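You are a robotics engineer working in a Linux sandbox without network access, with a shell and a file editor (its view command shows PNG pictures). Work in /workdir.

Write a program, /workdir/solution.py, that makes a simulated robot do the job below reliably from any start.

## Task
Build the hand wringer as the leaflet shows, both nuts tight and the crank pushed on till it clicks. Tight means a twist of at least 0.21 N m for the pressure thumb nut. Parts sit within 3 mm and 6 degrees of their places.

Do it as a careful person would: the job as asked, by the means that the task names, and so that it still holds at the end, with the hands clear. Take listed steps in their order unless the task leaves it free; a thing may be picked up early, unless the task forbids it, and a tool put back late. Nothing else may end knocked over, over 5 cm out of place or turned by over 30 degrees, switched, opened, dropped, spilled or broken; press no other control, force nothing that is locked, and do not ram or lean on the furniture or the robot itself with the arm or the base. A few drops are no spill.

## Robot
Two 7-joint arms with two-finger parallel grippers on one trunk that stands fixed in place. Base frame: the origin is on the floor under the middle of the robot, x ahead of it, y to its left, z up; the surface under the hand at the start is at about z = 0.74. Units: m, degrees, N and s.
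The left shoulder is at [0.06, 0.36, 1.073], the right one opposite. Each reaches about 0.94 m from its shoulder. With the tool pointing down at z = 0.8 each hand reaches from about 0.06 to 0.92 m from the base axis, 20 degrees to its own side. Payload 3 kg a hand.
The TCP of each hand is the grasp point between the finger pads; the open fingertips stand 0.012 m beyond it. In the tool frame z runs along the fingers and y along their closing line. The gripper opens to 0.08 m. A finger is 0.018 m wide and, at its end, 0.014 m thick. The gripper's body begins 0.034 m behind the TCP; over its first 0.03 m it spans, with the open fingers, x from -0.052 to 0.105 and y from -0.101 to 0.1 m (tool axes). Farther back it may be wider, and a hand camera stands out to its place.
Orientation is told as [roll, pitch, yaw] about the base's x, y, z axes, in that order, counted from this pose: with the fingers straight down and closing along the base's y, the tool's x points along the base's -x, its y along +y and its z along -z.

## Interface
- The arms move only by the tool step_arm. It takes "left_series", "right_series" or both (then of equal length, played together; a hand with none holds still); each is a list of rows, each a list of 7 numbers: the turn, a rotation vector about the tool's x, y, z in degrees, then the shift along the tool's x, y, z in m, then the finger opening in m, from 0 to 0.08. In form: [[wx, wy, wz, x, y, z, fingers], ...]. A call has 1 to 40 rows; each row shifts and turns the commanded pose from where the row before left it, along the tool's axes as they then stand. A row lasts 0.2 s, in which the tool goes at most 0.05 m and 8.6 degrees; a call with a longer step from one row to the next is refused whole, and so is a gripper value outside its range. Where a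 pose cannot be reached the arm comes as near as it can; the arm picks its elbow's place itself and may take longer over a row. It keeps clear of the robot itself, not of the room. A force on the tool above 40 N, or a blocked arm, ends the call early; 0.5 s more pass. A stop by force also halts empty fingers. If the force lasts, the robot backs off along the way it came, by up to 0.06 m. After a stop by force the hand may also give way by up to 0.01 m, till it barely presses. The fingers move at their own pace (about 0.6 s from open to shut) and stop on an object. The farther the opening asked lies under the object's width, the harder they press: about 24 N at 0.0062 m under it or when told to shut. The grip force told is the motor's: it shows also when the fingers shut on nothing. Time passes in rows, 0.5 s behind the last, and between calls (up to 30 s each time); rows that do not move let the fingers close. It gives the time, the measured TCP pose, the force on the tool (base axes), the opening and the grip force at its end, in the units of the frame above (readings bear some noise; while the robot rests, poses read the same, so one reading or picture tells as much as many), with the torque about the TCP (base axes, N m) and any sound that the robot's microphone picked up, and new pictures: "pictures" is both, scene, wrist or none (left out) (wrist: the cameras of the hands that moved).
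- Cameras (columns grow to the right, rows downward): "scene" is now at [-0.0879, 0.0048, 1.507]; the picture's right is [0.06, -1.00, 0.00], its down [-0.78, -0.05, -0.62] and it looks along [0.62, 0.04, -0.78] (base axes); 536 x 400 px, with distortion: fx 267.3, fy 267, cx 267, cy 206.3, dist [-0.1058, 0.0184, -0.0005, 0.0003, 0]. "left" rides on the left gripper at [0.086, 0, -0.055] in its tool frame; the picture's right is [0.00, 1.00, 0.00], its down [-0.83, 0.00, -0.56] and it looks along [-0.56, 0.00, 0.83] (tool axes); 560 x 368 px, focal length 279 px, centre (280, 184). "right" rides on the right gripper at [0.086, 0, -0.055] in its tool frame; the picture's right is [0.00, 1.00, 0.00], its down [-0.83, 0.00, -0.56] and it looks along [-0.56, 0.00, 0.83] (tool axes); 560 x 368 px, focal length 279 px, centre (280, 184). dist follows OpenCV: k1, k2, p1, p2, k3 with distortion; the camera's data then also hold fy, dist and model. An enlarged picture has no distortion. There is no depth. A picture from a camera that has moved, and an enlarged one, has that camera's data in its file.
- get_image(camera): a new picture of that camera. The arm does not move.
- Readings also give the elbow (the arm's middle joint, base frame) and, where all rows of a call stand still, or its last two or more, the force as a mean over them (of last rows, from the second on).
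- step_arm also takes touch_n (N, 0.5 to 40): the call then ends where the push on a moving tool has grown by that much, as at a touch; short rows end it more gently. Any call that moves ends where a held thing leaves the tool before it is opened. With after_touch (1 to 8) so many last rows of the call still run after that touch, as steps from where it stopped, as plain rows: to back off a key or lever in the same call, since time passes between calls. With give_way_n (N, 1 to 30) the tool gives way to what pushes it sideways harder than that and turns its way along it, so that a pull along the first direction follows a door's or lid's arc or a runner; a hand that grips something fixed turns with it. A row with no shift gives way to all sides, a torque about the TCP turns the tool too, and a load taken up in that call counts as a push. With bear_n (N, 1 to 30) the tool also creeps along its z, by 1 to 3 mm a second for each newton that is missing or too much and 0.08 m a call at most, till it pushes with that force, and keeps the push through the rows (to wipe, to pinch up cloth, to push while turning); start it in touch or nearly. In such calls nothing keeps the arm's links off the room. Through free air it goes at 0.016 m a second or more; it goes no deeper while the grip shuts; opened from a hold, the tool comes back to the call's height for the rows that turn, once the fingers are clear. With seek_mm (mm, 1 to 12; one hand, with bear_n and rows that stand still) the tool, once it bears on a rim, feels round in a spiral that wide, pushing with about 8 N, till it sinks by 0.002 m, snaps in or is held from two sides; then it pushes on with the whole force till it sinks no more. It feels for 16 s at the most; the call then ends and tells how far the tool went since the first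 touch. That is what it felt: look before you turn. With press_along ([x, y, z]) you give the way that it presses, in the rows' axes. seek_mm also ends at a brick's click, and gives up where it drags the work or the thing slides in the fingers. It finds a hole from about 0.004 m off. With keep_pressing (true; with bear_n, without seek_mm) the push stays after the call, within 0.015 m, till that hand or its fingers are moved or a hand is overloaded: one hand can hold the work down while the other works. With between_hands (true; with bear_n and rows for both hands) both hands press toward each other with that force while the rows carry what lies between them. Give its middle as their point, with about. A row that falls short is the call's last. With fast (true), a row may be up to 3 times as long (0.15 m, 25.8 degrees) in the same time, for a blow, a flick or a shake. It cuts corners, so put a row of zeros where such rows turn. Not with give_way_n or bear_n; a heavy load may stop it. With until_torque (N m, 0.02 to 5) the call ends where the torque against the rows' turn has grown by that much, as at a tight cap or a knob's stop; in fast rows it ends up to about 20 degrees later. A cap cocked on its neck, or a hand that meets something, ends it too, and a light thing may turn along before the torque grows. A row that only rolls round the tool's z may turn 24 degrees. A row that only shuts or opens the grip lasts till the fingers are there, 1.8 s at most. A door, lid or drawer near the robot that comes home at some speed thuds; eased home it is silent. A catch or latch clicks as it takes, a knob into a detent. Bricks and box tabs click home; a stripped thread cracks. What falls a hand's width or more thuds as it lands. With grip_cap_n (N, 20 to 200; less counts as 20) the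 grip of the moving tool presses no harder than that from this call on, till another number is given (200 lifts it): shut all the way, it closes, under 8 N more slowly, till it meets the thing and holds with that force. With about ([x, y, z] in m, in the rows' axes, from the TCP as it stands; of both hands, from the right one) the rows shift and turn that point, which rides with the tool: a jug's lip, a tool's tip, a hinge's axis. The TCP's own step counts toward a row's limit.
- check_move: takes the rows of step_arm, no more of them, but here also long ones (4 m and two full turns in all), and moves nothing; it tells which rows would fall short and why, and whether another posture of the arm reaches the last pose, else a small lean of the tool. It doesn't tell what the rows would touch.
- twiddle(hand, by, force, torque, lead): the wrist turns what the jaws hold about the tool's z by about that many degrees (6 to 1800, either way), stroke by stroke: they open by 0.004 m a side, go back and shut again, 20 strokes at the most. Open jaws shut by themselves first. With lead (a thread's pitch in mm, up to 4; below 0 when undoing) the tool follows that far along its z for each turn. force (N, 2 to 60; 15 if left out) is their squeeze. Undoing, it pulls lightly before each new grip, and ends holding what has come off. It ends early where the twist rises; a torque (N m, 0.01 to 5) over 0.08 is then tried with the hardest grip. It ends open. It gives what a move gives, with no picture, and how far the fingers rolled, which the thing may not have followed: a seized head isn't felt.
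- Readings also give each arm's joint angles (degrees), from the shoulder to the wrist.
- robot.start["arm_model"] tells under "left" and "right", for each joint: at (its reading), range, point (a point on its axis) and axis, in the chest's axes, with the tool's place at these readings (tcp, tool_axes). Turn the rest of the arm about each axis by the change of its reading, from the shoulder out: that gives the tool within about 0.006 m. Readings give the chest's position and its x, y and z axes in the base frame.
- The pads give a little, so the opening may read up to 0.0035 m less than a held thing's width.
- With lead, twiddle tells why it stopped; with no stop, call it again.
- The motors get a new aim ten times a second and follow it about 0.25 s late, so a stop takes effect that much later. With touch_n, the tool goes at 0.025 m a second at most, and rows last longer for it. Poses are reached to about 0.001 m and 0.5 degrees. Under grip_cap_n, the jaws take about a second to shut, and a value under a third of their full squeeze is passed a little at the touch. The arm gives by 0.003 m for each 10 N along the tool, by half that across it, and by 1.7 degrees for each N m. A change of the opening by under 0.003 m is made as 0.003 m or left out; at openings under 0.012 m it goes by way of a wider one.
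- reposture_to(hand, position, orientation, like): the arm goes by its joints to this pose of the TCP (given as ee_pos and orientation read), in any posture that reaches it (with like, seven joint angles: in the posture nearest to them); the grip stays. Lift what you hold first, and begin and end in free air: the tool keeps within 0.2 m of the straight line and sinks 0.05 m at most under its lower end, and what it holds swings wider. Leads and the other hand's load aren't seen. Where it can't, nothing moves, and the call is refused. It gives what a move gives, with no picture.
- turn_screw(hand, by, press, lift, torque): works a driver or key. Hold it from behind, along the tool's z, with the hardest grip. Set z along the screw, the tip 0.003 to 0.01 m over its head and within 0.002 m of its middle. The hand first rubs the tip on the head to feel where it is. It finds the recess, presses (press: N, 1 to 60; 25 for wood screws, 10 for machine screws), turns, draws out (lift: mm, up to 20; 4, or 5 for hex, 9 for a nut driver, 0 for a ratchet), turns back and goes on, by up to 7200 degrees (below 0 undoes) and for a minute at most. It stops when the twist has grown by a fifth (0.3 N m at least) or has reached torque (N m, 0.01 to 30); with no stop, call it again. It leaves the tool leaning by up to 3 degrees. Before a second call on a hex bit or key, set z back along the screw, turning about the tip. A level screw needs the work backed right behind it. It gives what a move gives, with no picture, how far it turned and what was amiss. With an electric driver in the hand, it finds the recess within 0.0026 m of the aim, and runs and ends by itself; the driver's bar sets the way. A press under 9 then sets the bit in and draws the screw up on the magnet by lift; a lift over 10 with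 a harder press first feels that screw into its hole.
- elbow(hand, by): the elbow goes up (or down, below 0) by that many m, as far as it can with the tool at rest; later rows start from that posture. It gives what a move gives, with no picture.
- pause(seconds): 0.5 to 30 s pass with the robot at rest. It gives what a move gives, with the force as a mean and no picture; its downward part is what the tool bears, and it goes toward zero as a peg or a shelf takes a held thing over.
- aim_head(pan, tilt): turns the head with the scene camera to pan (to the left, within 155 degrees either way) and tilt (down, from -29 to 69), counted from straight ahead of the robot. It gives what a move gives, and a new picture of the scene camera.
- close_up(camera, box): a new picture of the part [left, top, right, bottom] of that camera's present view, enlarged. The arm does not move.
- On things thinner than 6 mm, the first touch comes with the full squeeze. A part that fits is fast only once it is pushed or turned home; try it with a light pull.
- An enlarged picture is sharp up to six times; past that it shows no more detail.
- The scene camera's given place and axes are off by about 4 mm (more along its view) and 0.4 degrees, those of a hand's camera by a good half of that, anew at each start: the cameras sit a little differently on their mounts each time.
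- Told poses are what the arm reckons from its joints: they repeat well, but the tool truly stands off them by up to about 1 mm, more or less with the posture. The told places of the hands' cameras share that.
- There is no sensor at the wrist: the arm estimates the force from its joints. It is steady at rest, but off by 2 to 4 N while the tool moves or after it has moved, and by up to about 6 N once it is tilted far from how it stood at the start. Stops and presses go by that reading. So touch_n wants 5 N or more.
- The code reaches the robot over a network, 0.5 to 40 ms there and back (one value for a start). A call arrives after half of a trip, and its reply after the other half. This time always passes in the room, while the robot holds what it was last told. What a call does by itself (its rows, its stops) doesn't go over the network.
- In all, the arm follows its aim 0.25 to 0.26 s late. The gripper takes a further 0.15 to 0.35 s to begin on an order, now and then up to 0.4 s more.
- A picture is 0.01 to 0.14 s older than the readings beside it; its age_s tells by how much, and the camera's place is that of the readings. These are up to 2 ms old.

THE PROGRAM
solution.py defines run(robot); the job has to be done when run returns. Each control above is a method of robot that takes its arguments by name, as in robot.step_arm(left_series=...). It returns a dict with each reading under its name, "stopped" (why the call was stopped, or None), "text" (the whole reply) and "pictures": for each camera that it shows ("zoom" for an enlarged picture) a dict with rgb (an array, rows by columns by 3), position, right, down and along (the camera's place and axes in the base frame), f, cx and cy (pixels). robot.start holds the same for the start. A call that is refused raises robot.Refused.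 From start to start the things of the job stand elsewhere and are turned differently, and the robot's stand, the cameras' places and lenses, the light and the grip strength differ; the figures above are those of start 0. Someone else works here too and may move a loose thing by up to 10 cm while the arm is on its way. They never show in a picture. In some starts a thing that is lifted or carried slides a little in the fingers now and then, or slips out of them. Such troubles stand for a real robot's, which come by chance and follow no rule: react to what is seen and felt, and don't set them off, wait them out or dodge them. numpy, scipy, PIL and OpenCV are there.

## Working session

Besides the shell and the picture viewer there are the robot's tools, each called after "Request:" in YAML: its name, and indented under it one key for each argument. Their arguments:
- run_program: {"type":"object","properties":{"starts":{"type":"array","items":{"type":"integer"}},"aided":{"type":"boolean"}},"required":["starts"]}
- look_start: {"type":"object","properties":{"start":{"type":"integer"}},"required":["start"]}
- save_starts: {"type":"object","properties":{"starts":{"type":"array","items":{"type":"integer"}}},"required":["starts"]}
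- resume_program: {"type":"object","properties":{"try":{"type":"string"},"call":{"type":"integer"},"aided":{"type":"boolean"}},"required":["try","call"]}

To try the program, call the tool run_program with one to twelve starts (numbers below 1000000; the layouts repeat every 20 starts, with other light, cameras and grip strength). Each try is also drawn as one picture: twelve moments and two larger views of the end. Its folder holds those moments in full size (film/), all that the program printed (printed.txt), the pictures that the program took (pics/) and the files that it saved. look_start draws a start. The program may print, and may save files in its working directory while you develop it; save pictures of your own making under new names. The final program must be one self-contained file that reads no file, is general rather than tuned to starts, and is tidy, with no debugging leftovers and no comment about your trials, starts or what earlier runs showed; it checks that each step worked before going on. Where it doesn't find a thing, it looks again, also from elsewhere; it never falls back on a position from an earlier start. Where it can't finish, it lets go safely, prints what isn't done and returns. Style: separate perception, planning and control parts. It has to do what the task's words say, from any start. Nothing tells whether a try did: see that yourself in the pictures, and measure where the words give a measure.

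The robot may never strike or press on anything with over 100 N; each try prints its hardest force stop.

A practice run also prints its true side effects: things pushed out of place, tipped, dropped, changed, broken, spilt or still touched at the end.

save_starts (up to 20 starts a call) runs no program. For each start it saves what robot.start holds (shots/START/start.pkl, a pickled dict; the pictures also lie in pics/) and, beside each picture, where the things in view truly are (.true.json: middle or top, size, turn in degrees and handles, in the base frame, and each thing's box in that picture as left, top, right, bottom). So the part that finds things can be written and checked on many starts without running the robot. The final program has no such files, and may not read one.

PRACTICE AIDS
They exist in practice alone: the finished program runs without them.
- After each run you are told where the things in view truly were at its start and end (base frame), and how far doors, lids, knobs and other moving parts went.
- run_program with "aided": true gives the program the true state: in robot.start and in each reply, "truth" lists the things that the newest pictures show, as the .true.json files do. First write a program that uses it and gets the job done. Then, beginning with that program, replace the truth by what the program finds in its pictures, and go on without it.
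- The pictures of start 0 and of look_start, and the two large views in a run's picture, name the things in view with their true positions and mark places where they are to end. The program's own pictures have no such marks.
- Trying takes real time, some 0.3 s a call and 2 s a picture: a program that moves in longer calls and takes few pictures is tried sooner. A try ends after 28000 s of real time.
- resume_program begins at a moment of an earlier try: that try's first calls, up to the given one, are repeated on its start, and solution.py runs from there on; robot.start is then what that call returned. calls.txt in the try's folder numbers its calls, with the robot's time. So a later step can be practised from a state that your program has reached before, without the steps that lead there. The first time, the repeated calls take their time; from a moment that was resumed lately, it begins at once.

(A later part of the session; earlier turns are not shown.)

```bash
cd /workdir && cat src/30_finding.py; cat dev/dbg.py dev/ed.py dev/build.sh dev/tr.sh dev/lg.sh
```

```text
# ---------------------------------------------------------------- perception: finding things

SURE, PLAUSIBLE = 0.95, 0.6
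CELL = 3 * MM
CHART_X, CHART_Y = np.arange(0.15, 1.1, CELL), np.arange(-0.75, 0.75, CELL)
CHART = grid(CHART_X, CHART_Y)


def disc(radius):
    return cv2.getStructuringElement(cv2.MORPH_ELLIPSE, (2 * radius + 1,) * 2)


def chart(view, layer, level):
    """A layer of the picture as seen from above, on a level plane."""
    pixels = view.project(np.c_[CHART, np.full(len(CHART), level)]).reshape(len(CHART_X), len(CHART_Y), 2)
    return cv2.remap(layer, np.clip(pixels, -10, 1e4).astype(np.float32), None, cv2.INTER_LINEAR)


class Ground:
    """The table's bare wood and the boards that lie on it."""

    def __init__(self, views):
        top = TABLE_Z + BOARD_THICKNESS
        wood, blue = (sum(chart(view, view.colour_map(colour), level) for view in views) for colour, level in
                      ((WOOD, TABLE_Z), (BLUE, top)))
        wood, blue = (cv2.morphologyEx(np.uint8(mask), cv2.MORPH_OPEN, disc(1))
                      for mask in ((wood > 0.6) & (blue < 0.6), (blue > 0.6) & (wood < 0.7)))
        _, patches, sizes, _ = cv2.connectedComponentsWithStats(cv2.dilate(wood | blue, disc(2)))
        self.table = cv2.morphologyEx(np.uint8(patches == 1 + sizes[1:, -1].argmax()), cv2.MORPH_CLOSE, disc(20))
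        self.bare = CELL * self.table * np.maximum(*(cv2.distanceTransform(m, cv2.DIST_L2, 3) for m in (wood, blue)))
        self.boards = []
        outlines = cv2.findContours(cv2.morphologyEx(blue, cv2.MORPH_CLOSE, disc(4)), cv2.RETR_EXTERNAL,
                                    cv2.CHAIN_APPROX_SIMPLE)[0]
        for outline in outlines:
            if cv2.contourArea(outline) * CELL ** 2 > 0.015:
                centre, size, yaw = cv2.minAreaRect(np.float32((outline[:, 0, ::-1] * CELL + CHART[0]) / MM))
                pose = at_mm(*centre) @ shift(Z * (top - BOARD_THICKNESS / 2)) @ turn(Z, yaw)
                self.boards.append(Solid(pose, np.r_[np.array(size) * MM + CELL, BOARD_THICKNESS] / 2))

    def levels(self, points, grown=0.0):
        flat = np.c_[points[:, :2], np.full(len(points), TABLE_Z + BOARD_THICKNESS / 2)]
        return TABLE_Z + BOARD_THICKNESS * np.any([board.gap(flat) < grown for board in self.boards], 0)

    def level(self, position):
        return float(np.max(self.levels(np.array([position]))))

    def put_down(self, shape, pose, eye):
        """The pose slid along the line of sight until it touches the ground, and laid flat if it nearly is."""
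        points, sight = apply(pose, shape.points), pose[:3, 3] - eye
        least, most = (np.min(points[:, 2] - self.levels(points, doubt)) - shape.stand for doubt in (4 * MM, -4 * MM))
        pose = shift(-np.clip(0, least, most) * sight / sight[2]) @ pose
        flat = levelled(shape, pose)
        return pose if flat is None else flat

    def block(self, spot):
        self.bare = np.minimum(self.bare, np.linalg.norm(CHART - spot, axis=1).reshape(self.bare.shape) - 0.03)

    def cells(self, points):
        return tuple(np.clip(np.round((points[:, :2] - CHART[0]) / CELL), 0, np.array(self.bare.shape) - 1).astype(int).T)

    def room(self, points):
        """How far round each point the table or a board is bare and level."""
        return self.bare[self.cells(points)]

    def carries(self, thing):
        return self.table[self.cells(thing.points())].mean() > 0.75


def colour_spots(view, shape, ground, known):
    """The places on the table that show the shape's colour and are not explained by known things."""
    middle = apply(shape.resting(np.eye(4), 0, 0, 0, TABLE_Z + BOARD_THICKNESS / 2), shape.solids[0].pose[:3, 3])
    layer = view.colour_map(shape.colour) * ~view.silhouette(solids_of(known), 1)
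    if shape.size < 0.1:
        layer = layer * (0.1 + view.detail)
    cells = np.max(shape.solids[0].half) / CELL
    amount = cv2.GaussianBlur(chart(view, layer, middle[2]) * ground.table, (0, 0), 0.4 * cells)
    peaks = (amount == cv2.dilate(amount, np.ones((int(1.2 * cells) | 1,) * 2, np.uint8))) & (amount > 0.03)
    return sorted(zip(amount[peaks], CHART[peaks.ravel()] - middle[:2]), key=lambda spot: -spot[0])


def colour_agreement(view, shape, pose):
    """How much of the silhouette has the shape's colour, less what is neither table nor board round about it."""
    def share(colour, points):
        pixels = view.project(points)
        column, row = np.round(pixels[view.shows(pixels)]).astype(int).T
        return view.colour_map(colour)[row, column].sum() / (view.clear[row, column].sum() + 1)

    inside, outside = colour_probes(view, shape, pose, 3 * MM)
    bare = min(1.0, (share(WOOD, outside) + share(BLUE, outside)) / 0.7)
    return share(shape.colour, inside) - 0.3 * share(shape.colour, outside) - 0.6 * (1 - bare)


def share_in_view(view, shape, pose, others=()):
    points = apply(pose, thinned(shape.points, 80))
    seen = view.shows(view.project(points))
    for solid in others:
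        seen &= ~solid.hides(points, view.eye)
    column, row = np.round(view.project(points[seen])).astype(int).T
    return view.clear[row, column].sum() / len(points)


def rated(view, shape, fit):
    """The fit as a thing, with a quality that counts edges, colour and the usual way of lying."""
    return Thing(shape, fit.pose, fit.support + 0.3 * colour_agreement(view, shape, fit.pose) + 0.03 * shape.upright(fit.pose))


def cross_checked(views, thing, ground, others):
    """The thing fitted to all the pictures that show it, with its mean quality in them."""
    shape = thing.shape
    showing = [view for view in views if share_in_view(view, shape, thing.pose, others) > 0.7]
    if not showing:
        return replace(thing, quality=0.7 * thing.quality)
    leans = 1 if shape.size > 0.1 else 5
    pose = refine(showing, shape, thing.pose, stiffness((8, 8, 2), (leans, leans, 10)), 5 * MM).pose
    each = [max(rated(view, shape, refine([view], shape, start, stiffness(2, 1), 4 * MM)).quality
                for start in (pose, thing.pose)) for view in showing]
    return Thing(shape, ground.put_down(shape, pose, showing[0].eye), float(np.mean(each)))


def match_at(view, shape, spot, window, level, leaning=False, others=()):
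    """The best match of the shape lying within a window round the spot, or None."""
    tolerance = max(2.5 * MM, shape.size / 45)
    poses = [shape.resting(rest, yaw, *spot[:2], level) for rest, yaw in shape.attitudes]
    if leaning:
        poses += [turned(pose, axis, lean) for pose in poses for lean in (-15, 15)
                  for axis in pose[:3, :3].T if abs(axis[2]) < 0.5]
    shifts = grid(steps(-window, window, tolerance), steps(-window, window, tolerance), [0])
    hold = stiffness((8, 8, 5), (10, 10, 10)) if leaning else stiffness((8, 8, 1.5), (0.5, 0.5, 10))
    ranked = scan(view, shape, poses, shifts, tolerance, others=others)[:10 if leaning else 4]
    fits = [refine([view], shape, pose, hold, 1.3 * tolerance, others=others) for _, pose in ranked]
    return max((rated(view, shape, fit) for fit in fits), key=lambda thing: thing.quality, default=None)


def match_on(ground, view, shape, spot, window, others=()):
    """As match_at; a small thing at a board's rim may also lie on the other level, or lean."""
    levels = {ground.level(spot[:2] + offset) for offset in grid((-0.025, 0.025), (-0.025, 0.025))}
    thing = match_at(view, shape, spot, window, ground.level(spot), others=others)
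    if thing and 0.5 < thing.quality < SURE + 0.1 and len(levels) > 1 and shape.size < 0.1:
        leaning = match_at(view, shape, thing.pose[:3, 3], 0.012, np.mean(list(levels)), True, others)
        return leaning if leaning and leaning.quality > thing.quality + 0.03 else thing
    return thing


def sightings(views, shape, count, ground, known):
    """Likely places of count things of the shape, each fitted to all the pictures that show it."""
    spots = sorted(((rank - amount, view, spot) for view in views
                    for rank, (amount, spot) in enumerate(colour_spots(view, shape, ground, known)[:count + 3])),
                   key=lambda entry: entry[0])
    found = []
    for _, view, spot in spots:
        sure = pick_out([thing for thing in found if thing.quality > SURE + 0.1 * (shape in BLOCKS)], {shape: count}, known)
        if len(sure) == count:
            break
        if any(np.linalg.norm(thing.pose[:2, 3] - spot) < 0.4 * shape.size for thing in sure):
            continue
        thing = match_on(ground, view, shape, spot, 0.012 + 0.17 * shape.size)
        if thing and thing.quality > PLAUSIBLE and ground.carries(thing):
            found.append(cross_checked(views, thing, ground, solids_of(known)))
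    return [thing for thing in found if ground.carries(thing)]


def take_stock(views, wanted, ground, known):
    """Candidates for the wanted things; those that are sure narrow the search for the next."""
    found = []
    for shape, count in wanted.items():
        sure = pick_out([t for t in found if t.quality > SURE + (0.1 if t.shape in BLOCKS else -0.1)], wanted, known)
        found += sightings(views, shape, count, ground, [*known, *sure])
    return found


def sinks_into(thing, solids):
    return any(np.mean(solid.gap(thing.points()) < MM) > 0.15 for solid in solids)


def overlap(thing, other):
    """Whether two things claim the same room."""
    return sinks_into(thing, other.solids()) or sinks_into(other, thing.solids())


def pick_out(candidates, wanted, known):
    """Of the candidates the best that keep clear of each other and of the known things, as many as wanted."""
    chosen = []
    for thing in sorted(candidates, key=lambda thing: -thing.quality):
        if (sum(t.shape is thing.shape for t in chosen) < wanted[thing.shape]
                and not any(overlap(thing, other) for other in (*known, *chosen))):
            chosen.append(thing)
    return chosen


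def find_leaflet(views):
    """The leaflet stands behind the work and faces the robot."""
    found = []
    for view in views:
        poses = [shift([0.85, 0, TABLE_Z]) @ turn(Z, yaw) for yaw in range(-40, 41, 4)]
        shifts = grid(steps(-0.3, 0.3, 0.012), steps(-0.4, 0.4, 0.012), [0])
        for _, pose in scan(view, LEAFLET, poses, shifts, 0.012)[:2]:
            found.append(rated(view, LEAFLET, refine(views, LEAFLET, pose, stiffness((20, 20, 1), (0.5, 0.5, 5)), 0.015)))
    return max(found, key=lambda thing: thing.quality, default=None)


def levelled(shape, pose):
    """The pose laid flat on the table or a board if it nearly is, else None."""
    upward = max((side * axis for axis in pose[:3, :3].T for side in (-1, 1)), key=lambda axis: axis[2])
    lean = np.degrees(np.arccos(min(1.0, upward[2])))
    flat = turned(pose, unit(np.cross(upward, Z)), lean)
    bottom = apply(flat, shape.points)[:, 2].min() - shape.stand
    drop = min((bottom - level for level in (TABLE_Z, TABLE_Z + BOARD_THICKNESS)), key=abs)
    return shift(-Z * drop) @ flat if abs(drop) < 3.5 * MM and lean < min(4, 0.25 / shape.size) else None


def settled(view, thing, ground, others):
    """The thing fitted closely, resting on the ground unless the picture clearly shows otherwise."""
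    shape = thing.shape
    leaning = stiffness(6, (0.1 if shape in ROLLERS else 8, 8, 8), thing.pose)
    free = refine([view], shape, thing.pose, leaning, 2.5 * MM, others=others)
    start = ground.put_down(shape, free.pose, view.eye)
    hold = leaning + stiffness((6, 6, 1.5), 90)
    if levelled(shape, start) is not None:
        hold = stiffness((6, 6, 0.5), (0.2, 0.2, 8))
    resting = refine([view], shape, start, hold, 2 * MM, others=others)
    points = apply(free.pose, shape.points)
    afloat = min([distance(start, free.pose)] + [abs(solid.gap(points).min()) for solid in others])
    doubt = np.clip(afloat / 0.05, 0.06, 0.25)
    return rated(view, shape, max(resting, replace(free, support=free.support - doubt), key=lambda fit: fit.support))


def recognise(view, thing, ground, others):
    """What a close picture shows where the thing is thought to be; blocks may have been mistaken for each other."""
    fit = track([view], thing.shape, thing.pose, (5, 5, 1), (1, 1, 4), others=others)
    found = [settled(view, replace(thing, pose=fit.pose), ground, others)]
    for shape in BLOCKS if thing.shape in BLOCKS else [thing.shape]:
        if shape is thing.shape or max(t.quality for t in found) < SURE + 0.15:
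            match = match_on(ground, view, shape, thing.pose[:3, 3], 0.018, others)
            found += [settled(view, match, ground, others)] if match and not sinks_into(match, others) else []
    return max(found, key=lambda candidate: candidate.quality + 0.05 * (candidate.shape is thing.shape))


class Scene:
    """What is known of the table and the things on it."""

    def __init__(self):
        self.things, self.ground, self.bed = [], None, None
        self.mistakes = []  # sightings that a closer look did not bear out
        self.bumps = []  # tool poses that the hand was stopped on its way to

    def loose(self, shape):
        return [thing for thing in self.things if thing.shape is shape and not thing.fixed]

    def besides(self, *things):
        return [thing for thing in self.things if thing not in things]

    def cover(self, thing, *ignored):
        """The solids of the other things that stand near enough to hide it."""
        return solids_of(other for other in self.besides(thing, *ignored) if other.shape is not LEAFLET
                         and distance(other.pose, thing.pose) < 0.15 + (other.shape.size + thing.shape.size) / 2)

    def assembly(self):
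        return [thing for thing in self.things if thing.fixed and thing.shape is not LEAFLET]

    def move_bed(self, pose):
        change = pose @ inverse(self.bed.pose)
        for thing in self.assembly():
            thing.pose = change @ thing.pose

    def find_workplace(self, views):
        """Finds the ground, the leaflet and the bed; returns whether the bed was seen."""
        self.ground, leaflet = Ground(views), find_leaflet(views)
        self.things = [replace(leaflet, fixed=True)] if leaflet and leaflet.quality > 0.4 else []
        beds = [bed for bed in sightings(views, BED, 1, self.ground, self.things) if bed.quality > PLAUSIBLE]
        if beds:
            self.bed = replace(max(beds, key=lambda bed: bed.quality), fixed=True)
            self.things.append(self.bed)
        return bool(beds)

    def missing(self, things):
        counts = {shape: count - sum(thing.shape is shape for thing in things) for shape, count in KIT.items()}
        return {shape: count for shape, count in counts.items() if count > 0}

    def update(self, views):
        """Looks afresh for all that is loose; earlier sightings still count, but for less."""
        known = [thing for thing in self.things if thing.fixed]
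        wanted = self.missing(known)
        found = take_stock(views, wanted, self.ground, known)
        for thing in found:
            thing.quality -= 0.2 * sum(mistake.shape is thing.shape and distance(mistake.pose, thing.pose) < 0.02
                                       for mistake in self.mistakes)
        found += [replace(thing, quality=0.88 * thing.quality) for thing in self.besides(*known) if thing.shape in wanted]
        self.things = known + pick_out([thing for thing in found if thing.quality > PLAUSIBLE], wanted, known)

    def forget(self, thing):
        self.things = self.besides(thing)



# ======== DEBUG
import pickle, time, traceback, sys
np.set_printoptions(precision=2, suppress=True, linewidth=200)
def mmdeg(d): return np.r_[d[:3]*1e3, np.degrees(d[3:])]
_LOG = open('log.txt', 'w', buffering=1); _N = [0]; _B = [None]; _CALLS=[0]
def log(*a): print(f'[{_CALLS[0]} t{_B[0].arms.reading["time"]:.0f} c{time.process_time():.0f}]', *a, file=_LOG)
def _pack(v): return dict(png=cv2.imencode('.webp', np.clip(v.rgb, 0, 255).astype(np.uint8), [cv2.IMWRITE_WEBP_QUALITY, 95])[1], lens=(v.f, *(v.centre + .5)), camera=v.camera, blinds=[(s.pose, s.half) for s in v.blinds], tint=v.tint)
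def _sol(ss): return [(s.pose, s.half, s.round) for s in ss]
def keep(name, views, **extra):
    _N[0] += 1
    pickle.dump(dict(views=[_pack(v) for v in views], **extra), open(f'k{_N[0]:03d}_{name}.pkl', 'wb'))
    return f'k{_N[0]:03d}'
def short(shape): return shape.name.split()[0][:3] + shape.name.split()[-1][:2]
_track = track
_LAST = [None]
def track(views, shape, pose, shifts_mm, turns_degrees, frame=np.eye(4), others=()):
    fit = _track(views, shape, pose, shifts_mm, turns_degrees, frame, others)
    who = sys._getframe(1).f_code.co_name
    if who not in ('measure_seated', 'recognise', '<listcomp>'):
        k = keep(who + '_' + short(shape), views, shape=shape.name, prior=pose, pose=fit.pose, spreads=(shifts_mm, turns_degrees), frame=frame, others=_sol(others))
        log(' ', k, who, short(shape), f's={fit.support:.2f} n={fit.count}', mmdeg(difference(inverse(frame) @ fit.pose, inverse(frame) @ pose)))
    elif who == 'measure_seated' and (_LAST[0] is None or fit.support > _LAST[0].support): _LAST[0] = fit
    return fit
_recognise = recognise
def recognise(view, thing, ground, others):
    r = _recognise(view, thing, ground, others)
    k = keep('recognise_' + short(thing.shape), [view], shape=r.shape.name, prior=thing.pose, pose=r.pose, others=_sol(others), was=thing.shape.name)
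    log(' ', k, 'recognise', short(thing.shape), '->', short(r.shape), f'q={r.quality:.2f}', r.pose[:3, 3] * 1e3, 'd', mmdeg(difference(r.pose, r.shape.nearest_twin(thing.pose, r.pose))), 'flat' if levelled(r.shape, r.pose) is not None else 'LEAN')
    return r
def wrap(cls, name, before=None, after=None):
    f = getattr(cls, name)
    def g(self, *a, **k):
        if before: before(self, *a, **k)
        try: r = f(self, *a, **k)
        except Trouble as e:
            if not getattr(e, 'told', 0): e.told = 1; log('TROUBLE in', name, ':', e)
            raise
        if after: after(self, r, *a, **k)
        return r
    setattr(cls, name, g)
def _ms(self, r, seat, thing, sight):
    k = keep('seated_' + short(seat.shape), [sight.close], shape=seat.shape.name, prior=self.scene.bed.pose @ seat.pose, pose=thing.pose, others=_sol(self.scene.cover(thing)), bed=self.scene.bed.pose)
    log(' ', k, 'SEATED', short(seat.shape), f'end {np.sign(seat.pose[0, 3]):.0f} s={_LAST[0].support:.2f}', None if r is None else mmdeg(r)); _LAST[0] = None
wrap(Lookout, 'measure_seated', after=_ms)
wrap(Lookout, 'calibrate', after=lambda s, r, h: log('mount', h, mmdeg(difference(r, np.eye(4))), 'bed', s.scene.bed.pose[:3, 3] * 1e3, round(heading(s.scene.bed.pose[:3, 0]), 2)))
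def _upd(s, r, views):
    k = keep('survey', views, things=[(t.shape.name, t.pose, t.quality, t.fixed) for t in s.things])
    log(k, 'stock', ' '.join(f'{short(t.shape)}:{t.quality:.2f}' for t in s.things if not t.fixed), 'missing', [short(x) for x in s.missing(s.things)])
wrap(Scene, 'update', after=_upd)
def _way(s, r, ways):
    if not r: return log('NOWAY', sys._getframe(2).f_code.co_name)
    p, e = r; R = s.planner.reach[p.hand]
    log('WAY', sys._getframe(2).f_code.co_name, p.hand, 'pick', p.tool[:3, 3], f'yaw {R.wrist(p.tool)[0]:.0f} lean {lean_of(p.tool):.0f} open {p.opening:.3f} w {p.grasp.width:.3f} cost {p.cost:.1f}', 'end', e.tool[:3, 3], f'yaw {R.wrist(e.tool)[0]:.0f} lean {lean_of(e.tool):.0f} open {e.opening:.3f} cost {e.cost:.1f}')
wrap(Builder, 'first_feasible', after=_way)
wrap(Builder, 'slide', before=lambda s, r, l: log('SLIDE', short(r.shape), round(l * 1e3, 2)))
wrap(Builder, 'set_aside', before=lambda s, t: log('ASIDE', short(t.shape)))
wrap(Insertion, 'back_out', before=lambda s: log('MISS', short(s.seat.shape), f'depth {s.depth * 1e3:.1f} lead {s.seat.lead * 1e3:.0f}'))
wrap(Insertion, 'feed', after=lambda s, r, d, *a: log('  feed', short(s.seat.shape), r, f'to {d * 1e3:.1f} at {s.depth * 1e3:.1f}', 'off', mmdeg(difference(inverse(s.scene.bed.pose) @ s.arms.pose(s.hand), inverse(s.scene.bed.pose) @ s.tool_at(s.depth)))))
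wrap(Insertion, 'push_till_click', after=lambda s, r: log('CLICK', f'depth {s.depth * 1e3:.1f}', s.arms.force(s.hand)))
wrap(Lookout, 'measure_hold', after=lambda s, r, h, *a: log('    held', mmdeg(difference(inverse(h.grasp), inverse(h.gripped)))))
wrap(Builder, 'advance'); wrap(Builder, 'recover', before=lambda s: log('recover', s.mover.hold and short(s.mover.hold.thing.shape)))
wrap(Mover, 'lay_down'); wrap(Lookout, 'get_bearings')
def _wrist(s, hand):
    m = s.robot.start['arm_model'][hand]; q = s.reading[hand + '_joint angles']; T = np.eye(4)
    for i in range(5): T = T @ shift(m['point'][i]) @ turn(unit(np.array(m['axis'][i])), q[i] - m['at'][i]) @ shift(-np.array(m['point'][i]))
    return (apply(T, np.array(m['point'][5])) + s.robot.start['chest position'] - wrist_centre(hand, s.pose(hand))) * 1e3
wrap(Arms, 'grip', after=lambda s, r, h, o: lean_of(s.pose(h)) > 18 and log('  wrist', h, round(lean_of(s.pose(h))), _wrist(s, h).round(), s.reading[h + '_joint angles']))
def _creep(s, r, hand, goal, *a, **k): log('  creep', 'TOUCH' if r else 'free', mmdeg(difference(s.arms.pose(hand), goal)), 'F', np.array(s.arms.reading[hand + '_wrist_force']), 'w', s.arms.width(hand))
wrap(Mover, 'creep', after=_creep)
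def _fol(s, r, paths, **k):
    if r and 'touch_n' not in k: log('  STOP', r)
    for line in s.reading['text'].splitlines():
        if 'heard' in line or 'short' in line: log('  TEXT', line[:200])
wrap(Arms, 'follow', after=_fol)
wrap(Arms, 'can_follow', after=lambda s, r, h, p: r or log('  cannot follow', h, p[-1][:3, 3]))
wrap(Arms, 'screw', after=lambda s, r, h, *a: log('SCREW', a, r, s.reading['stopped'], s.reading.get('fingers rolled'), s.pose(h)[:3, 3] * 1e3, [l for l in s.reading['text'].splitlines() if 'heard' in l]))
class _Count:
    def __init__(self, robot): self._r = robot; self.start = robot.start; self.Refused = robot.Refused
    def __getattr__(self, n):
        f = getattr(self._r, n)
        def g(**k):
            _CALLS[0] += 1
            return f(**k)
        return g
_init = Builder.__init__
def _newinit(self, robot): _init(self, robot); _B[0] = self
Builder.__init__ = _newinit
def _state(b):
    return dict(things=[(t.shape.name, t.pose, t.quality, t.fixed) for t in b.scene.things], mount=b.arms.mount, tint=b.arms.tint, opening=dict(b.arms.opening),
                ground=(b.scene.ground.table, b.scene.ground.bare.astype(np.float16), _sol(b.scene.ground.boards)), tight=[s in b.tight for s in b.seats], parts=[s.part and b.scene.things.index(s.part) for s in b.seats])
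def _save(b, *a): pickle.dump(_state(b), open(f'state{_CALLS[0]:04d}.pkl', 'wb'))
wrap(Builder, 'advance', before=_save)
UPTO = 99
_steps = make_steps
def make_steps(): return _steps()[:UPTO]
_run = run
def run(robot):
    try: _run(_Count(robot))
    except Exception: log(traceback.format_exc()); print(traceback.format_exc()[-600:])
    import resource; log('END'); print('cpu', round(time.process_time()), 'MB', resource.getrusage(0).ru_maxrss // 1024, 'misses', sum('MISS' in l for l in open('log.txt')), 'troubles', sum('TROUBLE' in l for l in open('log.txt')))
def sub(p,a,b,cnt=1):
    p=F(p); s=open(p).read(); assert a in s,(p,a); open(p,'w').write(s.replace(a,b,cnt))
def between(p,a,b,new):
    p=F(p); s=open(p).read(); i=s.index(a); j=s.index(b,i) if b else len(s); open(p,'w').write(s[:i]+new+s[j:])
def F(p):
    import glob
    return glob.glob(f'/workdir/src/{p:02d}_*')[0] if isinstance(p,int) else p
#!/bin/bash
# build.sh [extra dev files...] -> solution.py
cd /workdir; cat src/*.py "$@" > solution.py; python -m py_compile solution.py && wc -l solution.py
#!/bin/bash
# tr.sh run-number [max lines]: troubles of each start
for d in /workdir/runs/$1_*; do echo "== ${d##*/} $(tail -1 $d/log.txt | cut -d' ' -f1-3)"; grep -E "TROUBLE|MISS|SLIDE|NOWAY|STOP|ASIDE|Error|Refused" $d/log.txt | cut -c1-120 | sed -E 's/ t[0-9]+ c[0-9]+//; s/TROUBLE in advance : /T /; s/ bearing block//g; s/ lead [0-9]+//' | awk '{k=$0; sub(/^\[[0-9]+\]/,"",k); if (c[k]++<2) printf "%s; ", $0} END {print ""}' | cut -c1-${2:-900}; done
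#!/bin/bash
# lg.sh run from to : log lines of calls from..to, compact
awk -v a=$2 -v b=$3 '{n=substr($1,2)+0; if (n>=a && n<=b) print}' /workdir/runs/$1/log.txt | sed -E 's/ t[0-9]+ c[0-9]+//; s/ +/ /g; s/\[ /[/g; s/ \]/]/g' | cut -c1-${4:-150}
```

```bash
cd /workdir && cat src/20_vision.py
```

```text
# ---------------------------------------------------------------- perception: pictures and model fits

def colour_features(rgb):
    logs = np.log(cv2.GaussianBlur(rgb, (0, 0), 0.8) + 4)
    return np.dstack([logs[..., 0] - logs[..., 1], logs[..., 1] - logs[..., 2], logs.mean(2)])


def likeness(features, colour):
    mean, spread = np.float32(colour[0]), np.float32(colour[1])
    return np.exp(-0.5 * np.sum(((features - mean[:features.shape[2]]) / spread[:features.shape[2]]) ** 2, 2))


def gradient_products(rgb):
    logs = np.log(cv2.GaussianBlur(rgb, (0, 0), 1.0) + 25)
    gx, gy = (cv2.Sobel(logs, cv2.CV_32F, *order) / 8 for order in ((1, 0), (0, 1)))
    return np.sum(gx * gx, 2), np.sum(gx * gy, 2), np.sum(gy * gy, 2)


def wood_tint(rgb):
    """The hue of the table's wood in a picture that shows much of it."""
    features = colour_features(rgb)[::4, ::4]
    red, yellow, light = features.transpose(2, 0, 1)
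    woody = (red > 0.06) & (red < 0.35) & (yellow > 0.14) & (yellow < 0.5) & (light > 4.5)
    return np.median(features[woody], 0)[:2] if woody.any() else np.float32([0.16, 0.27])


class View:
    """A picture with its camera's pose; blinds are the solids of the hand in front of it."""

    def __init__(self, rgb, lens, camera, blinds, tint):
        self.rgb, self.camera, self.blinds, self.tint = rgb.astype(np.float32), camera, blinds, tint
        self.f, self.centre = lens[0], np.array(lens[1:]) - 0.5
        self.eye = camera[:3, 3]
        self.extent = np.array(rgb.shape[1::-1])
        self.cache = {}

    def remount(self, correction):
        self.camera = self.camera @ correction
        self.eye = self.camera[:3, 3]

    def cached(self, key, make):
        """Keeps the layers that were used last."""
        value = self.cache.pop(key) if key in self.cache else make()
        self.cache = {**dict(list(self.cache.items())[-9:]), key: value}
        return value

    def to_camera(self, points):
        return (points - self.eye) @ self.camera[:3, :3]

    def project(self, points):
        local = self.to_camera(points)
        return self.f * local[..., :2] / np.maximum(local[..., 2:], 1e-3) + self.centre

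    def shows(self, pixels, border=2):
        return np.all((pixels >= border) & (pixels < self.extent - 1 - border), -1)

    def pixels_per_metre(self, point):
        return self.f / max(0.03, self.to_camera(point)[2])

    def normals(self, points, tangents):
        along = unit(self.project(points + 1e-4 * tangents) - self.project(points))
        return np.c_[-along[:, 1], along[:, 0]]

    def silhouette(self, solids, grown=0):
        """A mask of the pixels that the solids cover."""
        mask = np.zeros(self.rgb.shape[:2], np.uint8)
        for solid in solids:
            points = solid.surface(solid.half.max())
            points = points[self.to_camera(points)[:, 2] > 0.01]
            if len(points) > 2:
                cv2.fillConvexPoly(mask, cv2.convexHull(np.round(self.project(points)).astype(np.int32)), 1)
        return cv2.dilate(mask, np.ones((2 * grown + 1,) * 2, np.uint8)) > 0

    @property
    def clear(self):
        """Where the fingers do not cover the picture."""
        return self.cached("clear", lambda: ~self.silhouette(self.blinds, 3))

    @property
    def features(self):
        """Colours relative to the wood, with the uneven light taken out."""
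        def make():
            features = colour_features(self.rgb) - np.float32([*self.tint, 0])
            small = features[::8, ::8]
            wood, blue = (likeness(small[..., :2], colour) * self.clear[::8, ::8] for colour in (WOOD, BLUE))
            light, weight = wood * small[..., 2] + blue * (small[..., 2] - BLUE[0][2]), wood + blue
            overall = (light.sum() + 5.0) / (weight.sum() + 1)
            light, weight = (cv2.GaussianBlur(a.astype(np.float32), (0, 0), 6) for a in (light, weight))
            features[..., 2] -= cv2.resize((light + 0.02 * overall) / (weight + 0.02), tuple(self.extent))
            return features
        return self.cached("features", make)

    def colour_map(self, colour):
        """How likely each pixel has this colour rather than that of the table or a board."""
        def make():
            ground = self.cached("ground", lambda: [likeness(self.features, c) for c in (WOOD, BLUE)])
            own = likeness(self.features, colour)
            others = sum(g for g, c in zip(ground, (WOOD, BLUE)) if c is not colour)
            return (own / (own + others + 0.04) * self.clear).astype(np.float32)
        return self.cached(colour, make)

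    @property
    def detail(self):
        """How much the surroundings of each pixel have edges that run more than one way (0 to 1)."""
        def make():
            xx, xy, yy = (cv2.GaussianBlur(a * self.clear, (0, 0), 10) for a in gradient_products(self.rgb))
            weaker = np.maximum(xx + yy - np.hypot(xx - yy, 2 * xy), 0) / 2
            return weaker / (weaker + 0.025 ** 2)
        return self.cached("detail", make)

    def edge_maps(self, corner, far_corner, pooling):
        """Edge strength in eight directions over a part of the picture, pooled and blurred."""
        xx, xy, yy = gradient_products(self.rgb[corner[1]:far_corner[1], corner[0]:far_corner[0]])
        power = np.hypot(xx - yy, 2 * xy)
        strength, direction = power / (power + 0.035 ** 2), np.arctan2(2 * xy, xx - yy) * np.float32(4 / np.pi)
        maps = []
        for index in range(8):
            layer = strength * np.clip(1.6 - np.abs((direction - index + 4) % 8 - 4), 0, 1)
            layer = cv2.dilate(layer, np.ones((pooling | 1,) * 2, np.uint8))[pooling // 2::pooling, pooling // 2::pooling]
            maps.append(cv2.GaussianBlur(layer, (0, 0), 0.7))
        return np.array(maps)

    def find_edges(self, pixels, normals, reach):
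        """Offset along each normal to the likeliest edge within reach, and its strength (0 to 1)."""
        step = max(0.5, reach / 12)
        offsets = step * np.arange(-int(reach / step) - 3, int(reach / step) + 4)
        blur = max(0.7, round(step))
        smooth = self.cached(("smooth", blur), lambda: cv2.GaussianBlur(self.rgb, (0, 0), blur))
        lines = pixels[:, None] + offsets[:, None] * normals[:, None]
        sideways = np.c_[normals[:, 1], -normals[:, 0]][:, None]
        profile = sum(cv2.remap(smooth, (lines + k * sideways).astype(np.float32), None, cv2.INTER_LINEAR,
                                borderMode=cv2.BORDER_REPLICATE) for k in (-1.2, 0, 1.2)) / 3
        slope = np.linalg.norm(profile[:, 4:] - profile[:, :-4], axis=2) / (4 * step)
        before, peak, after = slope[:, :-2], slope[:, 1:-1], slope[:, 2:]
        contrast = peak * max(1.0, step) / (profile[:, 3:-3].mean(2) + 25)
        strength = contrast ** 2 / (contrast ** 2 + 0.04 ** 2) * ((peak >= before) & (peak > after))
        best = np.argmax(strength * contrast ** 0.25 * np.exp(-0.5 * (offsets[3:-3] / (0.7 * reach)) ** 2), 1)
        chosen = np.arange(len(best)), best
        fraction = 0.5 * (before - after)[chosen] / np.minimum((before - 2 * peak + after)[chosen], -1e-6)
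        return offsets[3:-3][best] + step * np.clip(fraction, -0.5, 0.5), strength[chosen]


def visible_outline(view, shape, pose, others=()):
    points, tangents = shape.outline(pose, view.eye)
    seen = view.shows(view.project(points), 4)
    for solid in (*view.blinds, *others):
        seen &= ~solid.hides(points, view.eye, 0.4 * MM)
    return points[seen], tangents[seen]


def colour_probes(view, shape, pose, margin):
    """Points that show within the coloured solid's silhouette, and others just round it."""
    points = apply(pose, shape.hull)
    rim = points[cv2.convexHull(view.project(points).astype(np.float32), returnPoints=False).ravel()]
    rim = polyline(np.vstack([rim, rim[:1]]) / MM, shape.size / MM / 10)
    middle, sight = rim[:, :3].mean(0), unit(rim[:, :3] - view.eye)
    outward = unit(np.cross(rim[:, 3:], sight))
    outward *= np.sign(np.sum(outward * (rim[:, :3] - middle), 1))[:, None]
    inside = np.vstack([middle + share * (rim[:, :3] - middle) for share in (0.45, 0.8)])
    return inside, rim[:, :3] + margin * outward


def scan(view, shape, poses, shifts, tolerance, colour_weight=1.0, others=()):
    """For each pose the shift that matches the picture best: a list of (score, pose), best first."""
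    scale = view.pixels_per_metre(poses[0][:3, 3])
    pooling = max(1, round(tolerance * scale / 1.5))
    corners = np.vstack([apply(pose, thinned(shape.points, 60)) for pose in poses])
    reach = np.linalg.norm(shifts, axis=1).max() * scale * 1.3 + 6 * pooling + 10
    corner = np.clip(view.project(corners).min(0) - reach, 0, view.extent - 1).astype(int)
    far_corner = np.clip(view.project(corners).max(0) + reach, 0, view.extent).astype(int)
    if np.any(far_corner - corner < 4 * pooling):
        return []
    edges = view.edge_maps(corner, far_corner, pooling)
    pooled = np.s_[corner[1] + pooling // 2:far_corner[1]:pooling, corner[0] + pooling // 2:far_corner[0]:pooling]
    clear = np.pad(view.clear[pooled], 1).astype(np.float32)
    colour = np.pad(view.colour_map(shape.colour)[pooled], 1) if colour_weight else clear
    edges = np.pad(edges, ((0, 0), (1, 1), (1, 1))) * clear
    offsets = (shifts @ view.camera[:3, :3]).astype(np.float32)[:, None]
    origin = ((view.centre - corner - pooling // 2) / pooling + 1.5).astype(np.float32)

    def mean_at(layers, points, first=0):
        local = view.to_camera(points).astype(np.float32) + offsets
        zoom = np.float32(view.f / pooling) / np.maximum(local[..., 2], 0.01)
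        column = np.clip((local[..., 0] * zoom + origin[0]).astype(np.int32), 0, clear.shape[1] - 1)
        row = np.clip((local[..., 1] * zoom + origin[1]).astype(np.int32), 0, clear.shape[0] - 1)
        index = row * clear.shape[1] + column
        return layers.take(index + first * clear.size).sum(1) / (clear.take(index).sum(1) + 0.1 * len(points))

    results = []
    for pose in poses:
        points, tangents = shape.outline(pose, view.eye)
        seen = np.ones(len(points), bool)
        for solid in others:
            seen &= ~solid.hides(points, view.eye)
        points, tangents = thinned(points[seen], 160), thinned(tangents[seen], 160)
        if len(points) < 10:
            continue
        normals = view.normals(points, tangents)
        score = mean_at(edges, points, np.round(np.arctan2(normals[:, 1], normals[:, 0]) * 8 / np.pi).astype(int) % 8)
        if colour_weight:
            inside, outside = colour_probes(view, shape, pose, 0.8 * tolerance + 1.5 * MM)
            score = score + colour_weight * (mean_at(colour, inside) - 0.7 * mean_at(colour, outside))
        results.append((float(score.max()), shift(shifts[score.argmax()]) @ pose))
    return sorted(results, key=lambda result: -result[0])


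def stiffness(shifts_mm, turns_degrees, frame=np.eye(4)):
    """Weights that hold a fit to its prior, from the spreads along and about the frame's axes."""
    spreads = np.r_[np.broadcast_to(shifts_mm, 3) * MM, np.radians(np.broadcast_to(turns_degrees, 3))]
    axes = np.kron(np.eye(2), frame[:3, :3])
    return axes @ np.diag(spreads ** -2.0) @ axes.T


@dataclass(eq=False)
class Fit:
    """A fitted pose; support is the share of its edges found, weights its inverse covariance."""
    pose: np.ndarray
    support: float = 0.0
    count: int = 0
    weights: np.ndarray = None


def refine(views, shape, pose, hold, reach, prior=None, others=()):
    """Draws the model's edges onto those in the pictures, starting within reach (m) of them."""
    prior = pose if prior is None else prior
    for share in (1.0, 0.7, 0.45, 0.25, 0.1, 0.0):
        slopes, misses, trusts, scales = [], [], [], []
        for view in views:
            points, tangents = visible_outline(view, shape, pose, others)
            if len(points) < 5:
                continue
            scale = view.pixels_per_metre(pose[:3, 3])
            pixels_reach = max(share * reach * scale, 2.5, 0.6 * MM * scale)
            normals, local = view.normals(points, tangents), view.to_camera(points)
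            miss, strength = view.find_edges(view.project(points), normals, pixels_reach)
            across = np.c_[normals, -np.sum(normals * local[:, :2], 1) / local[:, 2]] * view.f / local[:, 2:]
            across = across @ view.camera[:3, :3].T
            slopes.append(np.c_[across, np.cross(points - pose[:3, 3], across)])
            misses.append(miss)
            trusts.append(strength)
            scales.append(np.full(len(miss), pixels_reach / 3))
        if not slopes:
            return Fit(pose)
        slopes, misses, trusts, scales = map(np.concatenate, (slopes, misses, trusts, scales))
        step, off = np.zeros(6), difference(pose, prior)
        for widening in (3, 1.5, 1, 1):
            weight = trusts / (1 + ((misses - slopes @ step) / (widening * scales)) ** 2) ** 2 / (1.5 * scales) ** 2
            weights = slopes.T @ (slopes * weight[:, None])
            step = np.linalg.solve(weights + hold, slopes.T @ (weight * misses) - hold @ off)
        pose = nudged(pose, step)
    found = trusts * np.exp(-0.5 * ((misses - slopes @ step) / (1.5 * scales)) ** 2)
    return Fit(pose, float(found.mean()), len(found), weights)


def track(views, shape, pose, shifts_mm, turns_degrees, frame=np.eye(4), others=()):
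    """Fits the shape near the pose, searching twice as far as the spreads along and about the frame's axes."""
    windows = 2 * MM * np.broadcast_to(shifts_mm, 3)
    tolerance = max(MM, windows.max() / 8)
    shifts = grid(*[steps(-w, w, tolerance) if w > 2.5 * MM else [0] for w in windows]) @ frame[:3, :3].T
    loosest = np.argmax(turns_degrees)
    swing, step = 2 * turns_degrees[loosest], np.degrees(3 * tolerance / shape.size)
    poses = [turned(pose, frame[:3, loosest], a) for a in (steps(-swing, swing, step) if swing > step else [0])]
    starts = [pose] + [start for _, start in scan(views[0], shape, poses, shifts, tolerance, 0, others)[:2]]
    hold = stiffness(shifts_mm, turns_degrees, frame)
    fits = [refine(views, shape, start, hold, 1.5 * tolerance, pose, others) for start in starts]
    return max(fits, key=lambda fit: fit.support + 0.03 * (fit is fits[0]))


def tempered(view, shape, seen, expected, pivot):
    """The seen pose drawn toward the expected one in depth and about the pivot axis, as far as they agree otherwise."""
    middle = visible_outline(view, shape, seen)[0].mean(0)
    sight, change = unit(middle - view.eye), expected @ inverse(seen)
    offset, swing = apply(change, middle) - middle, difference(change, np.eye(4))[3:] @ pivot
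    aside = np.linalg.norm(np.cross(offset, sight))
    trust = 0.85 / (1 + (aside / (1.5 * MM)) ** 4 + (swing * shape.size / (4.5 * MM)) ** 4)
    return nudged(shift(middle), trust * np.r_[(offset @ sight) * sight, swing * pivot]) @ shift(-middle) @ seen


def over(place, seen, eye):
    """The seen pose slid along the line of sight, where a picture tells least, to stand over or on the place."""
    sight, offset = unit(seen[:3, 3] - eye), (seen - place)[:3, 3]
    slide = -(offset[:2] @ sight[:2]) / (sight[:2] @ sight[:2] + 0.06)
    return shift(np.clip(slide, -5 * MM, 5 * MM) * sight) @ seen


def hand_eye(views, bed):
    """The correction to a camera's told pose that makes its pictures of the bed agree, and the bed's pose."""
    fits = [track([view], BED, bed, (6, 6, 4), (0.4, 0.4, 1.5)) for view in views]
    pairs = [(view, refine([view], BED, fit.pose, stiffness(6, 2), 2 * MM)) for view, fit in zip(views, fits)]
    pairs = [(view, fit) for view, fit in pairs if fit.support > 0.55]
    arm_error = np.linalg.inv(stiffness(0.5, 0.08))
    roots = [np.linalg.cholesky(np.linalg.inv(np.linalg.inv(fit.weights + np.eye(6)) + arm_error)).T for _, fit in pairs]
    spreads = np.r_[np.array([3, 3, 4]) * MM, np.radians([0.3, 0.3, 0.3]), np.array([10, 10, 0.5]) * MM, np.radians(3)]

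    def unpack(scaled):
        values = scaled * spreads
        return nudged(np.eye(4), values[:6]), nudged(bed, np.r_[values[6:9], 0, 0, values[9]])

    def misfit(scaled):
        correction, pose = unpack(scaled)
        return np.concatenate([root @ difference(view.camera @ correction @ inverse(view.camera) @ fit.pose, pose)
                               for (view, fit), root in zip(pairs, roots)] + [scaled])

    return unpack(least_squares(misfit, np.zeros(10), loss="soft_l1", f_scale=2).x) if len(pairs) > 1 else None
```

```bash
cd /workdir && for s in 41 42 44 52; do echo == $s; grep -E "SCREW|SEATED thunu" runs/015_start$s/log.txt | sed -E 's/ c[0-9]+//; s/ +/ /g; s/the twist at the wrist rose to the torque asked for/TQ/' | cut -c1-130; done; ls runs/015_start42 | grep -v "^k" | tr '\n' ' '; sed -n 550,600p runs/015_start42/calls.txt | cut -c1-200
```

```text
== 41
[554 t730] k154 SEATED thunu end -1 s=0.84 [-0.09 -0.08 7.61 -0.2 0.35 0. ]
[557 t801] SCREW (1800, 0.3) False None 1080.0 [654.2 294.9 896.2] []
[562 t809] k156 SEATED thunu end -1 s=0.83 [ 0.04 -0.18 4.1 0.11 0.27 -0. ]
[565 t881] SCREW (1800, 0.3) False None 1080.0 [653.9 294.7 892. ] []
[571 t890] k158 SEATED thunu end -1 s=0.82 [-0.18 -0.02 0.16 -0.07 -0.02 -0. ]
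[574 t909] SCREW (1800, 0.3) True TQ 42.0 [653.4 295. 890.8] []
[580 t914] k160 SEATED thunu end -1 s=0.82 [-0.06 -0.04 0.46 0.25 0.25 0. ]
[584 t918] k162 SEATED thunu end 1 s=0.85 [ 0.69 -1.38 7.29 0.07 0.29 0. ]
[587 t988] SCREW (1800, 0.3) False None 1070.0 [633.9 96.6 895.5] []
[593 t997] k164 SEATED thunu end 1 s=0.84 [ 0.62 -1.29 3.47 0.05 -0.16 -0. ]
[596 t1066] SCREW (1800, 0.3) False None 1070.0 [634.1 96.3 891.9] []
[602 t1075] k166 SEATED thunu end 1 s=0.84 [ 0.62 -1.38 -0.57 0.1 -0.03 0. ]
[605 t1158] SCREW (1800, 0.3) True TQ 794.0 [633.2 96.5 896.9] []
[610 t1164] k168 SEATED thunu end 1 s=0.35 None
[614 t1167] k170 SEATED thunu end 1 s=0.89 [ 0.02 -0.01 0.14 -0.12 0.03 -0. ]
[618 t1170] k172 SEATED thunu end -1 s=0.82 [-0.1 0.01 0.3 0.61 0.38 0. ]
[621 t1188] SCREW (1800, 0.3) True TQ 17.0 [654.3 294.5 892.2] []
[626 t1192] k174 SEATED thunu end -1 s=0.83 [-0.26 0.09 0.13 0.52 0.25 -0. ]
== 42
[497 t633] k142 SEATED thunu end -1 s=0.87 [-0.2 -0.14 7.88 -0.07 -0.2 0. ]
[500 t702] SCREW (1800, 0.3) False None 1050.0 [789.5 48. 896.1] []
[506 t710] k144 SEATED thunu end -1 s=0.86 [-0.17 -0.11 4.48 -0.07 -0.08 -0. ]
[509 t780] SCREW (1800, 0.3) False None 1050.0 [789.1 48.1 891.8] []
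[514 t788] k146 SEATED thunu end -1 s=0.84 [-0.12 -0.11 0.67 0.04 0.08 -0. ]
[517 t848] SCREW (1800, 0.3) True TQ 334.0 [788.6 48.9 892. ] []
[522 t852] k148 SEATED thunu end -1 s=0.85 [-0.11 -0.1 0.47 -0.12 -0.19 -0. ]
[526 t856] k150 SEATED thunu end 1 s=0.82 [ 0.15 0.12 8.88 -0.31 0.1 -0. ]
[529 t926] SCREW (1800, 0.3) False None 1080.0 [589.9 32.6 898.2] []
[534 t934] k152 SEATED thunu end 1 s=0.81 [-0.05 0.04 5.03 -0.24 0.2 0. ]
[537 t1003] SCREW (1800, 0.3) False None 1080.0 [590.1 32.5 895.3] []
[543 t1012] k154 SEATED thunu end 1 s=0.82 [ 0.1 0.06 1.44 -0.21 -0.12 0. ]
[546 t1030] SCREW (1800, 0.3) True TQ 36.0 [590.3 32.4 893.1] []
[551 t1035] k156 SEATED thunu end 1 s=0.82 [ 0.16 0.1 1.02 -0.23 0.37 0. ]
[555 t1039] k158 SEATED thunu end -1 s=0.85 [-0.17 -0.14 0.64 -0.19 -0.14 0. ]
[558 t1102] SCREW (1800, 0.3) False None 331.0 [788.3 49.7 892.2] []
[563 t1110] k160 SEATED thunu end -1 s=0.85 [-0.09 -0.08 0.49 0.02 0.01 -0. ]
[566 t1163] SCREW (1800, 0.3) True TQ 260.0 [788.8 49.1 892.2] []
[571 t1171] k162 SEATED thunu end -1 s=0.86 [-0.04 -0.06 0.52 0.1 -0.15 0. ]
== 44
[576 t750] k152 SEATED thunu end -1 s=0.78 [ 0.03 -0.07 8.98 -0.11 0.59 0. ]
[579 t820] SCREW (1800, 0.3) False None 1070.0 [649.8 -4. 897.2] []
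[585 t829] k154 SEATED thunu end -1 s=0.77 [-0.09 -0.14 5.27 0.17 0.04 0. ]
[588 t899] SCREW (1800, 0.3) False None 1070.0 [649.8 -3.9 894. ] []
[594 t908] k156 SEATED thunu end -1 s=0.79 [-0.12 -0.15 1.2 0.22 0.27 -0. ]
[597 t986] SCREW (1800, 0.3) False None 848.0 [649.5 -4.2 896.8] []
[602 t993] k158 SEATED thunu end -1 s=0.80 [-0.73 -0.45 0.75 0.33 -0. 0. ]
[605 t1052] SCREW (1800, 0.3) True TQ 562.0 [649. -5.3 896.5] []
[610 t1057] k160 SEATED thunu end -1 s=0.80 [-0.09 -0.1 0.32 -0.27 0.43 -0. ]
[615 t1066] k162 SEATED thunu end 1 s=0.82 [ 0.06 0.06 8.15 0.14 -0.42 0. ]
[618 t1136] SCREW (1800, 0.3) False None 1090.0 [482.7 104.4 896.8] []
[632 t1154] k164 SEATED thunu end 1 s=0.82 [0.13 0.09 3.76 0.05 0.15 0. ]
[635 t1225] SCREW (1800, 0.3) False None 1050.0 [483.6 105.5 893. ] []
[640 t1233] k166 SEATED thunu end 1 s=0.81 [0.11 0.07 0.39 0.06 0.06 0. ]
[643 t1265] SCREW (1800, 0.3) True TQ 183.0 [482.7 105.2 892.2] []
[648 t1269] k168 SEATED thunu end 1 s=0.81 [ 0.07 0.02 0.33 -0.18 -0.02 -0. ]
[653 t1278] k170 SEATED thunu end -1 s=0.81 [-0.08 -0.12 0.27 -0.49 0.41 0. ]
[656 t1296] SCREW (1800, 0.3) True TQ 17.0 [649.6 -3.8 892.4] []
[661 t1300] k172 SEATED thunu end -1 s=0.81 [-0.33 -0.32 1.01 -0.31 0.34 -0. ]
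== 52
[614 t794] k157 SEATED thunu end -1 s=0.84 [-0.11 0.25 7.71 -0.34 0.07 -0. ]
[617 t865] SCREW (1800, 0.3) False None 1050.0 [561.3 221.2 896.7] []
[623 t873] k159 SEATED thunu end -1 s=0.84 [-0.38 0.75 4.58 -0.11 0.02 0. ]
[626 t944] SCREW (1800, 0.3) False None 1080.0 [561.1 221.5 894.5] []
[632 t954] k161 SEATED thunu end -1 s=0.85 [-0.26 0.57 0.71 -0.44 -0.49 0. ]
[635 t1018] SCREW (1800, 0.3) False None 478.0 [561.3 221.1 896.1] []
[640 t1025] k163 SEATED thunu end -1 s=0.85 [-0.33 0.64 0.52 -0.34 -0.07 -0. ]
[643 t1091] SCREW (1800, 0.3) False None 241.0 [560.5 224.2 896.5] []
[657 t1109] k165 SEATED thunu end -1 s=0.85 [-0.07 0.23 0.16 -0.33 -0.24 -0. ]
[660 t1182] SCREW (1800, 0.3) False None 690.0 [559.8 221.6 896.7] []
[665 t1190] k167 SEATED thunu end -1 s=0.84 [-0.31 0.6 0.56 -0.26 -0.16 -0. ]
[668 t1207] SCREW (1800, 0.3) True TQ 12.0 [559.1 221.9 893. ] []
[673 t1212] k169 SEATED thunu end -1 s=0.85 [-0.27 0.56 0.43 -0.19 -0.2 0. ]
[677 t1215] k171 SEATED thunu end 1 s=0.86 [ 0.06 -0.04 7.64 -0.33 0.07 -0. ]
[680 t1284] SCREW (1800, 0.3) False None 1080.0 [596.2 25.9 897.8] []
[686 t1294] k173 SEATED thunu end 1 s=0.84 [ 0.03 -0.08 4.01 -0.3 0.03 0. ]
[689 t1362] SCREW (1800, 0.3) False None 1080.0 [596.1 25.7 894.2] []
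[694 t1370] k175 SEATED thunu end 1 s=0.84 [ 0.06 -0.2 0.28 -0.45 -0.01 -0. ]
[697 t1387] SCREW (1800, 0.3) True TQ 12.0 [596.4 26.6 892.7] []
[702 t1392] k177 SEATED thunu end 1 s=0.85 [ 0.1 -0.27 0.12 -0.22 -0.01 -0. ]
[706 t1395] k179 SEATED thunu end -1 s=0.85 [-0.24 0.54 0.66 -0.24 -0.15 0. ]
[709 t1454] SCREW (1800, 0.3) True TQ 455.0 [558.4 222.2 896.4] []
[714 t1460] k181 SEATED thunu end -1 s=0.84 [-0.36 0.69 0.61 -0.23 -0.01 -0. ]
calls.txt film film.png log.txt pics printed.txt solution.py state0048.pkl state0079.pkl state0111.pkl state0143.pkl state0175.pkl state0206.pkl state0237.pkl state0266.pkl state0296.pkl state0308.pkl state0341.pkl state0371.pkl state0402.pkl state0441.pkl state0467.pkl state0493.pkl state0522.pkl state0551.pkl state0571.pkl 550 1035.3 s step_arm
551 1035.3 s close_up
552 1036.2 s check_move
553 1037.9 s step_arm
554 1038.7 s step_arm
555 1038.7 s close_up
556 1039.8 s step_arm
557 1042.6 s step_arm
558 1102.4 s twiddle
559 1103.3 s step_arm
560 1104.4 s step_arm
561 1109.5 s step_arm
562 1110.3 s step_arm
563 1110.3 s close_up
564 1111.7 s step_arm
565 1114.4 s step_arm
566 1163.2 s twiddle
567 1164.1 s step_arm
568 1165.2 s step_arm
569 1170.0 s step_arm
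570 1170.7 s step_arm
571 1170.7 s close_up
572 1175.7 s step_arm
573 1175.8 s check_move
574 1179.1 s step_arm
575 1179.8 s step_arm
576 1179.8 s close_up
577 1180.3 s check_move
578 1181.9 s step_arm
579 1182.6 s step_arm
580 1182.6 s close_up
581 1184.8 s step_arm
582 1186.4 s step_arm
583 1187.7 s step_arm
584 1188.8 s step_arm
585 1189.5 s step_arm
586 1189.5 s close_up
587 1194.3 s step_arm
588 1195.8 s step_arm
589 1196.5 s step_arm
590 1196.5 s close_up
591 1198.3 s step_arm
592 1199.1 s step_arm
593 1199.1 s close_up
594 1201.3 s step_arm
595 1203.3 s step_arm
596 1204.6 s step_arm
597 1205.3 s step_arm
598 1206.0 s step_arm
599 1206.7 s step_arm
600 1207.4 s step_arm
```

```bash
cd /workdir && cat > /tmp/exp1.py <<'EOF'
import numpy as np
np.set_printoptions(precision=3, suppress=True)
def run(robot):
    r = robot.start
    hand = min(("left","right"), key=lambda h: r[h+"_ee_pos"][2])
    def show(tag, r): print(tag, 't', round(r['time'],1), 'pos', np.array(r[hand+'_ee_pos'])*1e3, 'yaw', r[hand+'_orientation'], 'F', r[hand+'_wrist_force'], 'T', r[hand+'_torque'], 'w', r[hand+'_width'], 'g', r[hand+'_finger_force'], r['stopped'], [l for l in r['text'].splitlines() if 'heard' in l])
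    show('start', r)
    def step(rows, **k): return robot.step_arm(**{hand+'_series': rows}, **k)
    still = lambda o, n=4: [[0,0,0,0,0,0,o]]*n
    show('still', step(still(0.045)))
    for rep in range(2):
        show('grip', step(still(0.0)))
        show('still', step(still(0.0)))
        for k in range(12):
            show(f'roll{k}', step([[0,0,(1 if k<6 else 4),0,0,0,0.0]]+still(0.0)))
        show('open', step(still(0.045)))
        show('back', step([[0,0,-15,0,0,0,0.045]]*2+still(0.045)))
    r = robot.twiddle(hand=hand, by=300, force=15, torque=0.3, lead=1.25)
    print(r['text'])
EOF
cp /tmp/exp1.py solution.py
```

```text
(no output)
```

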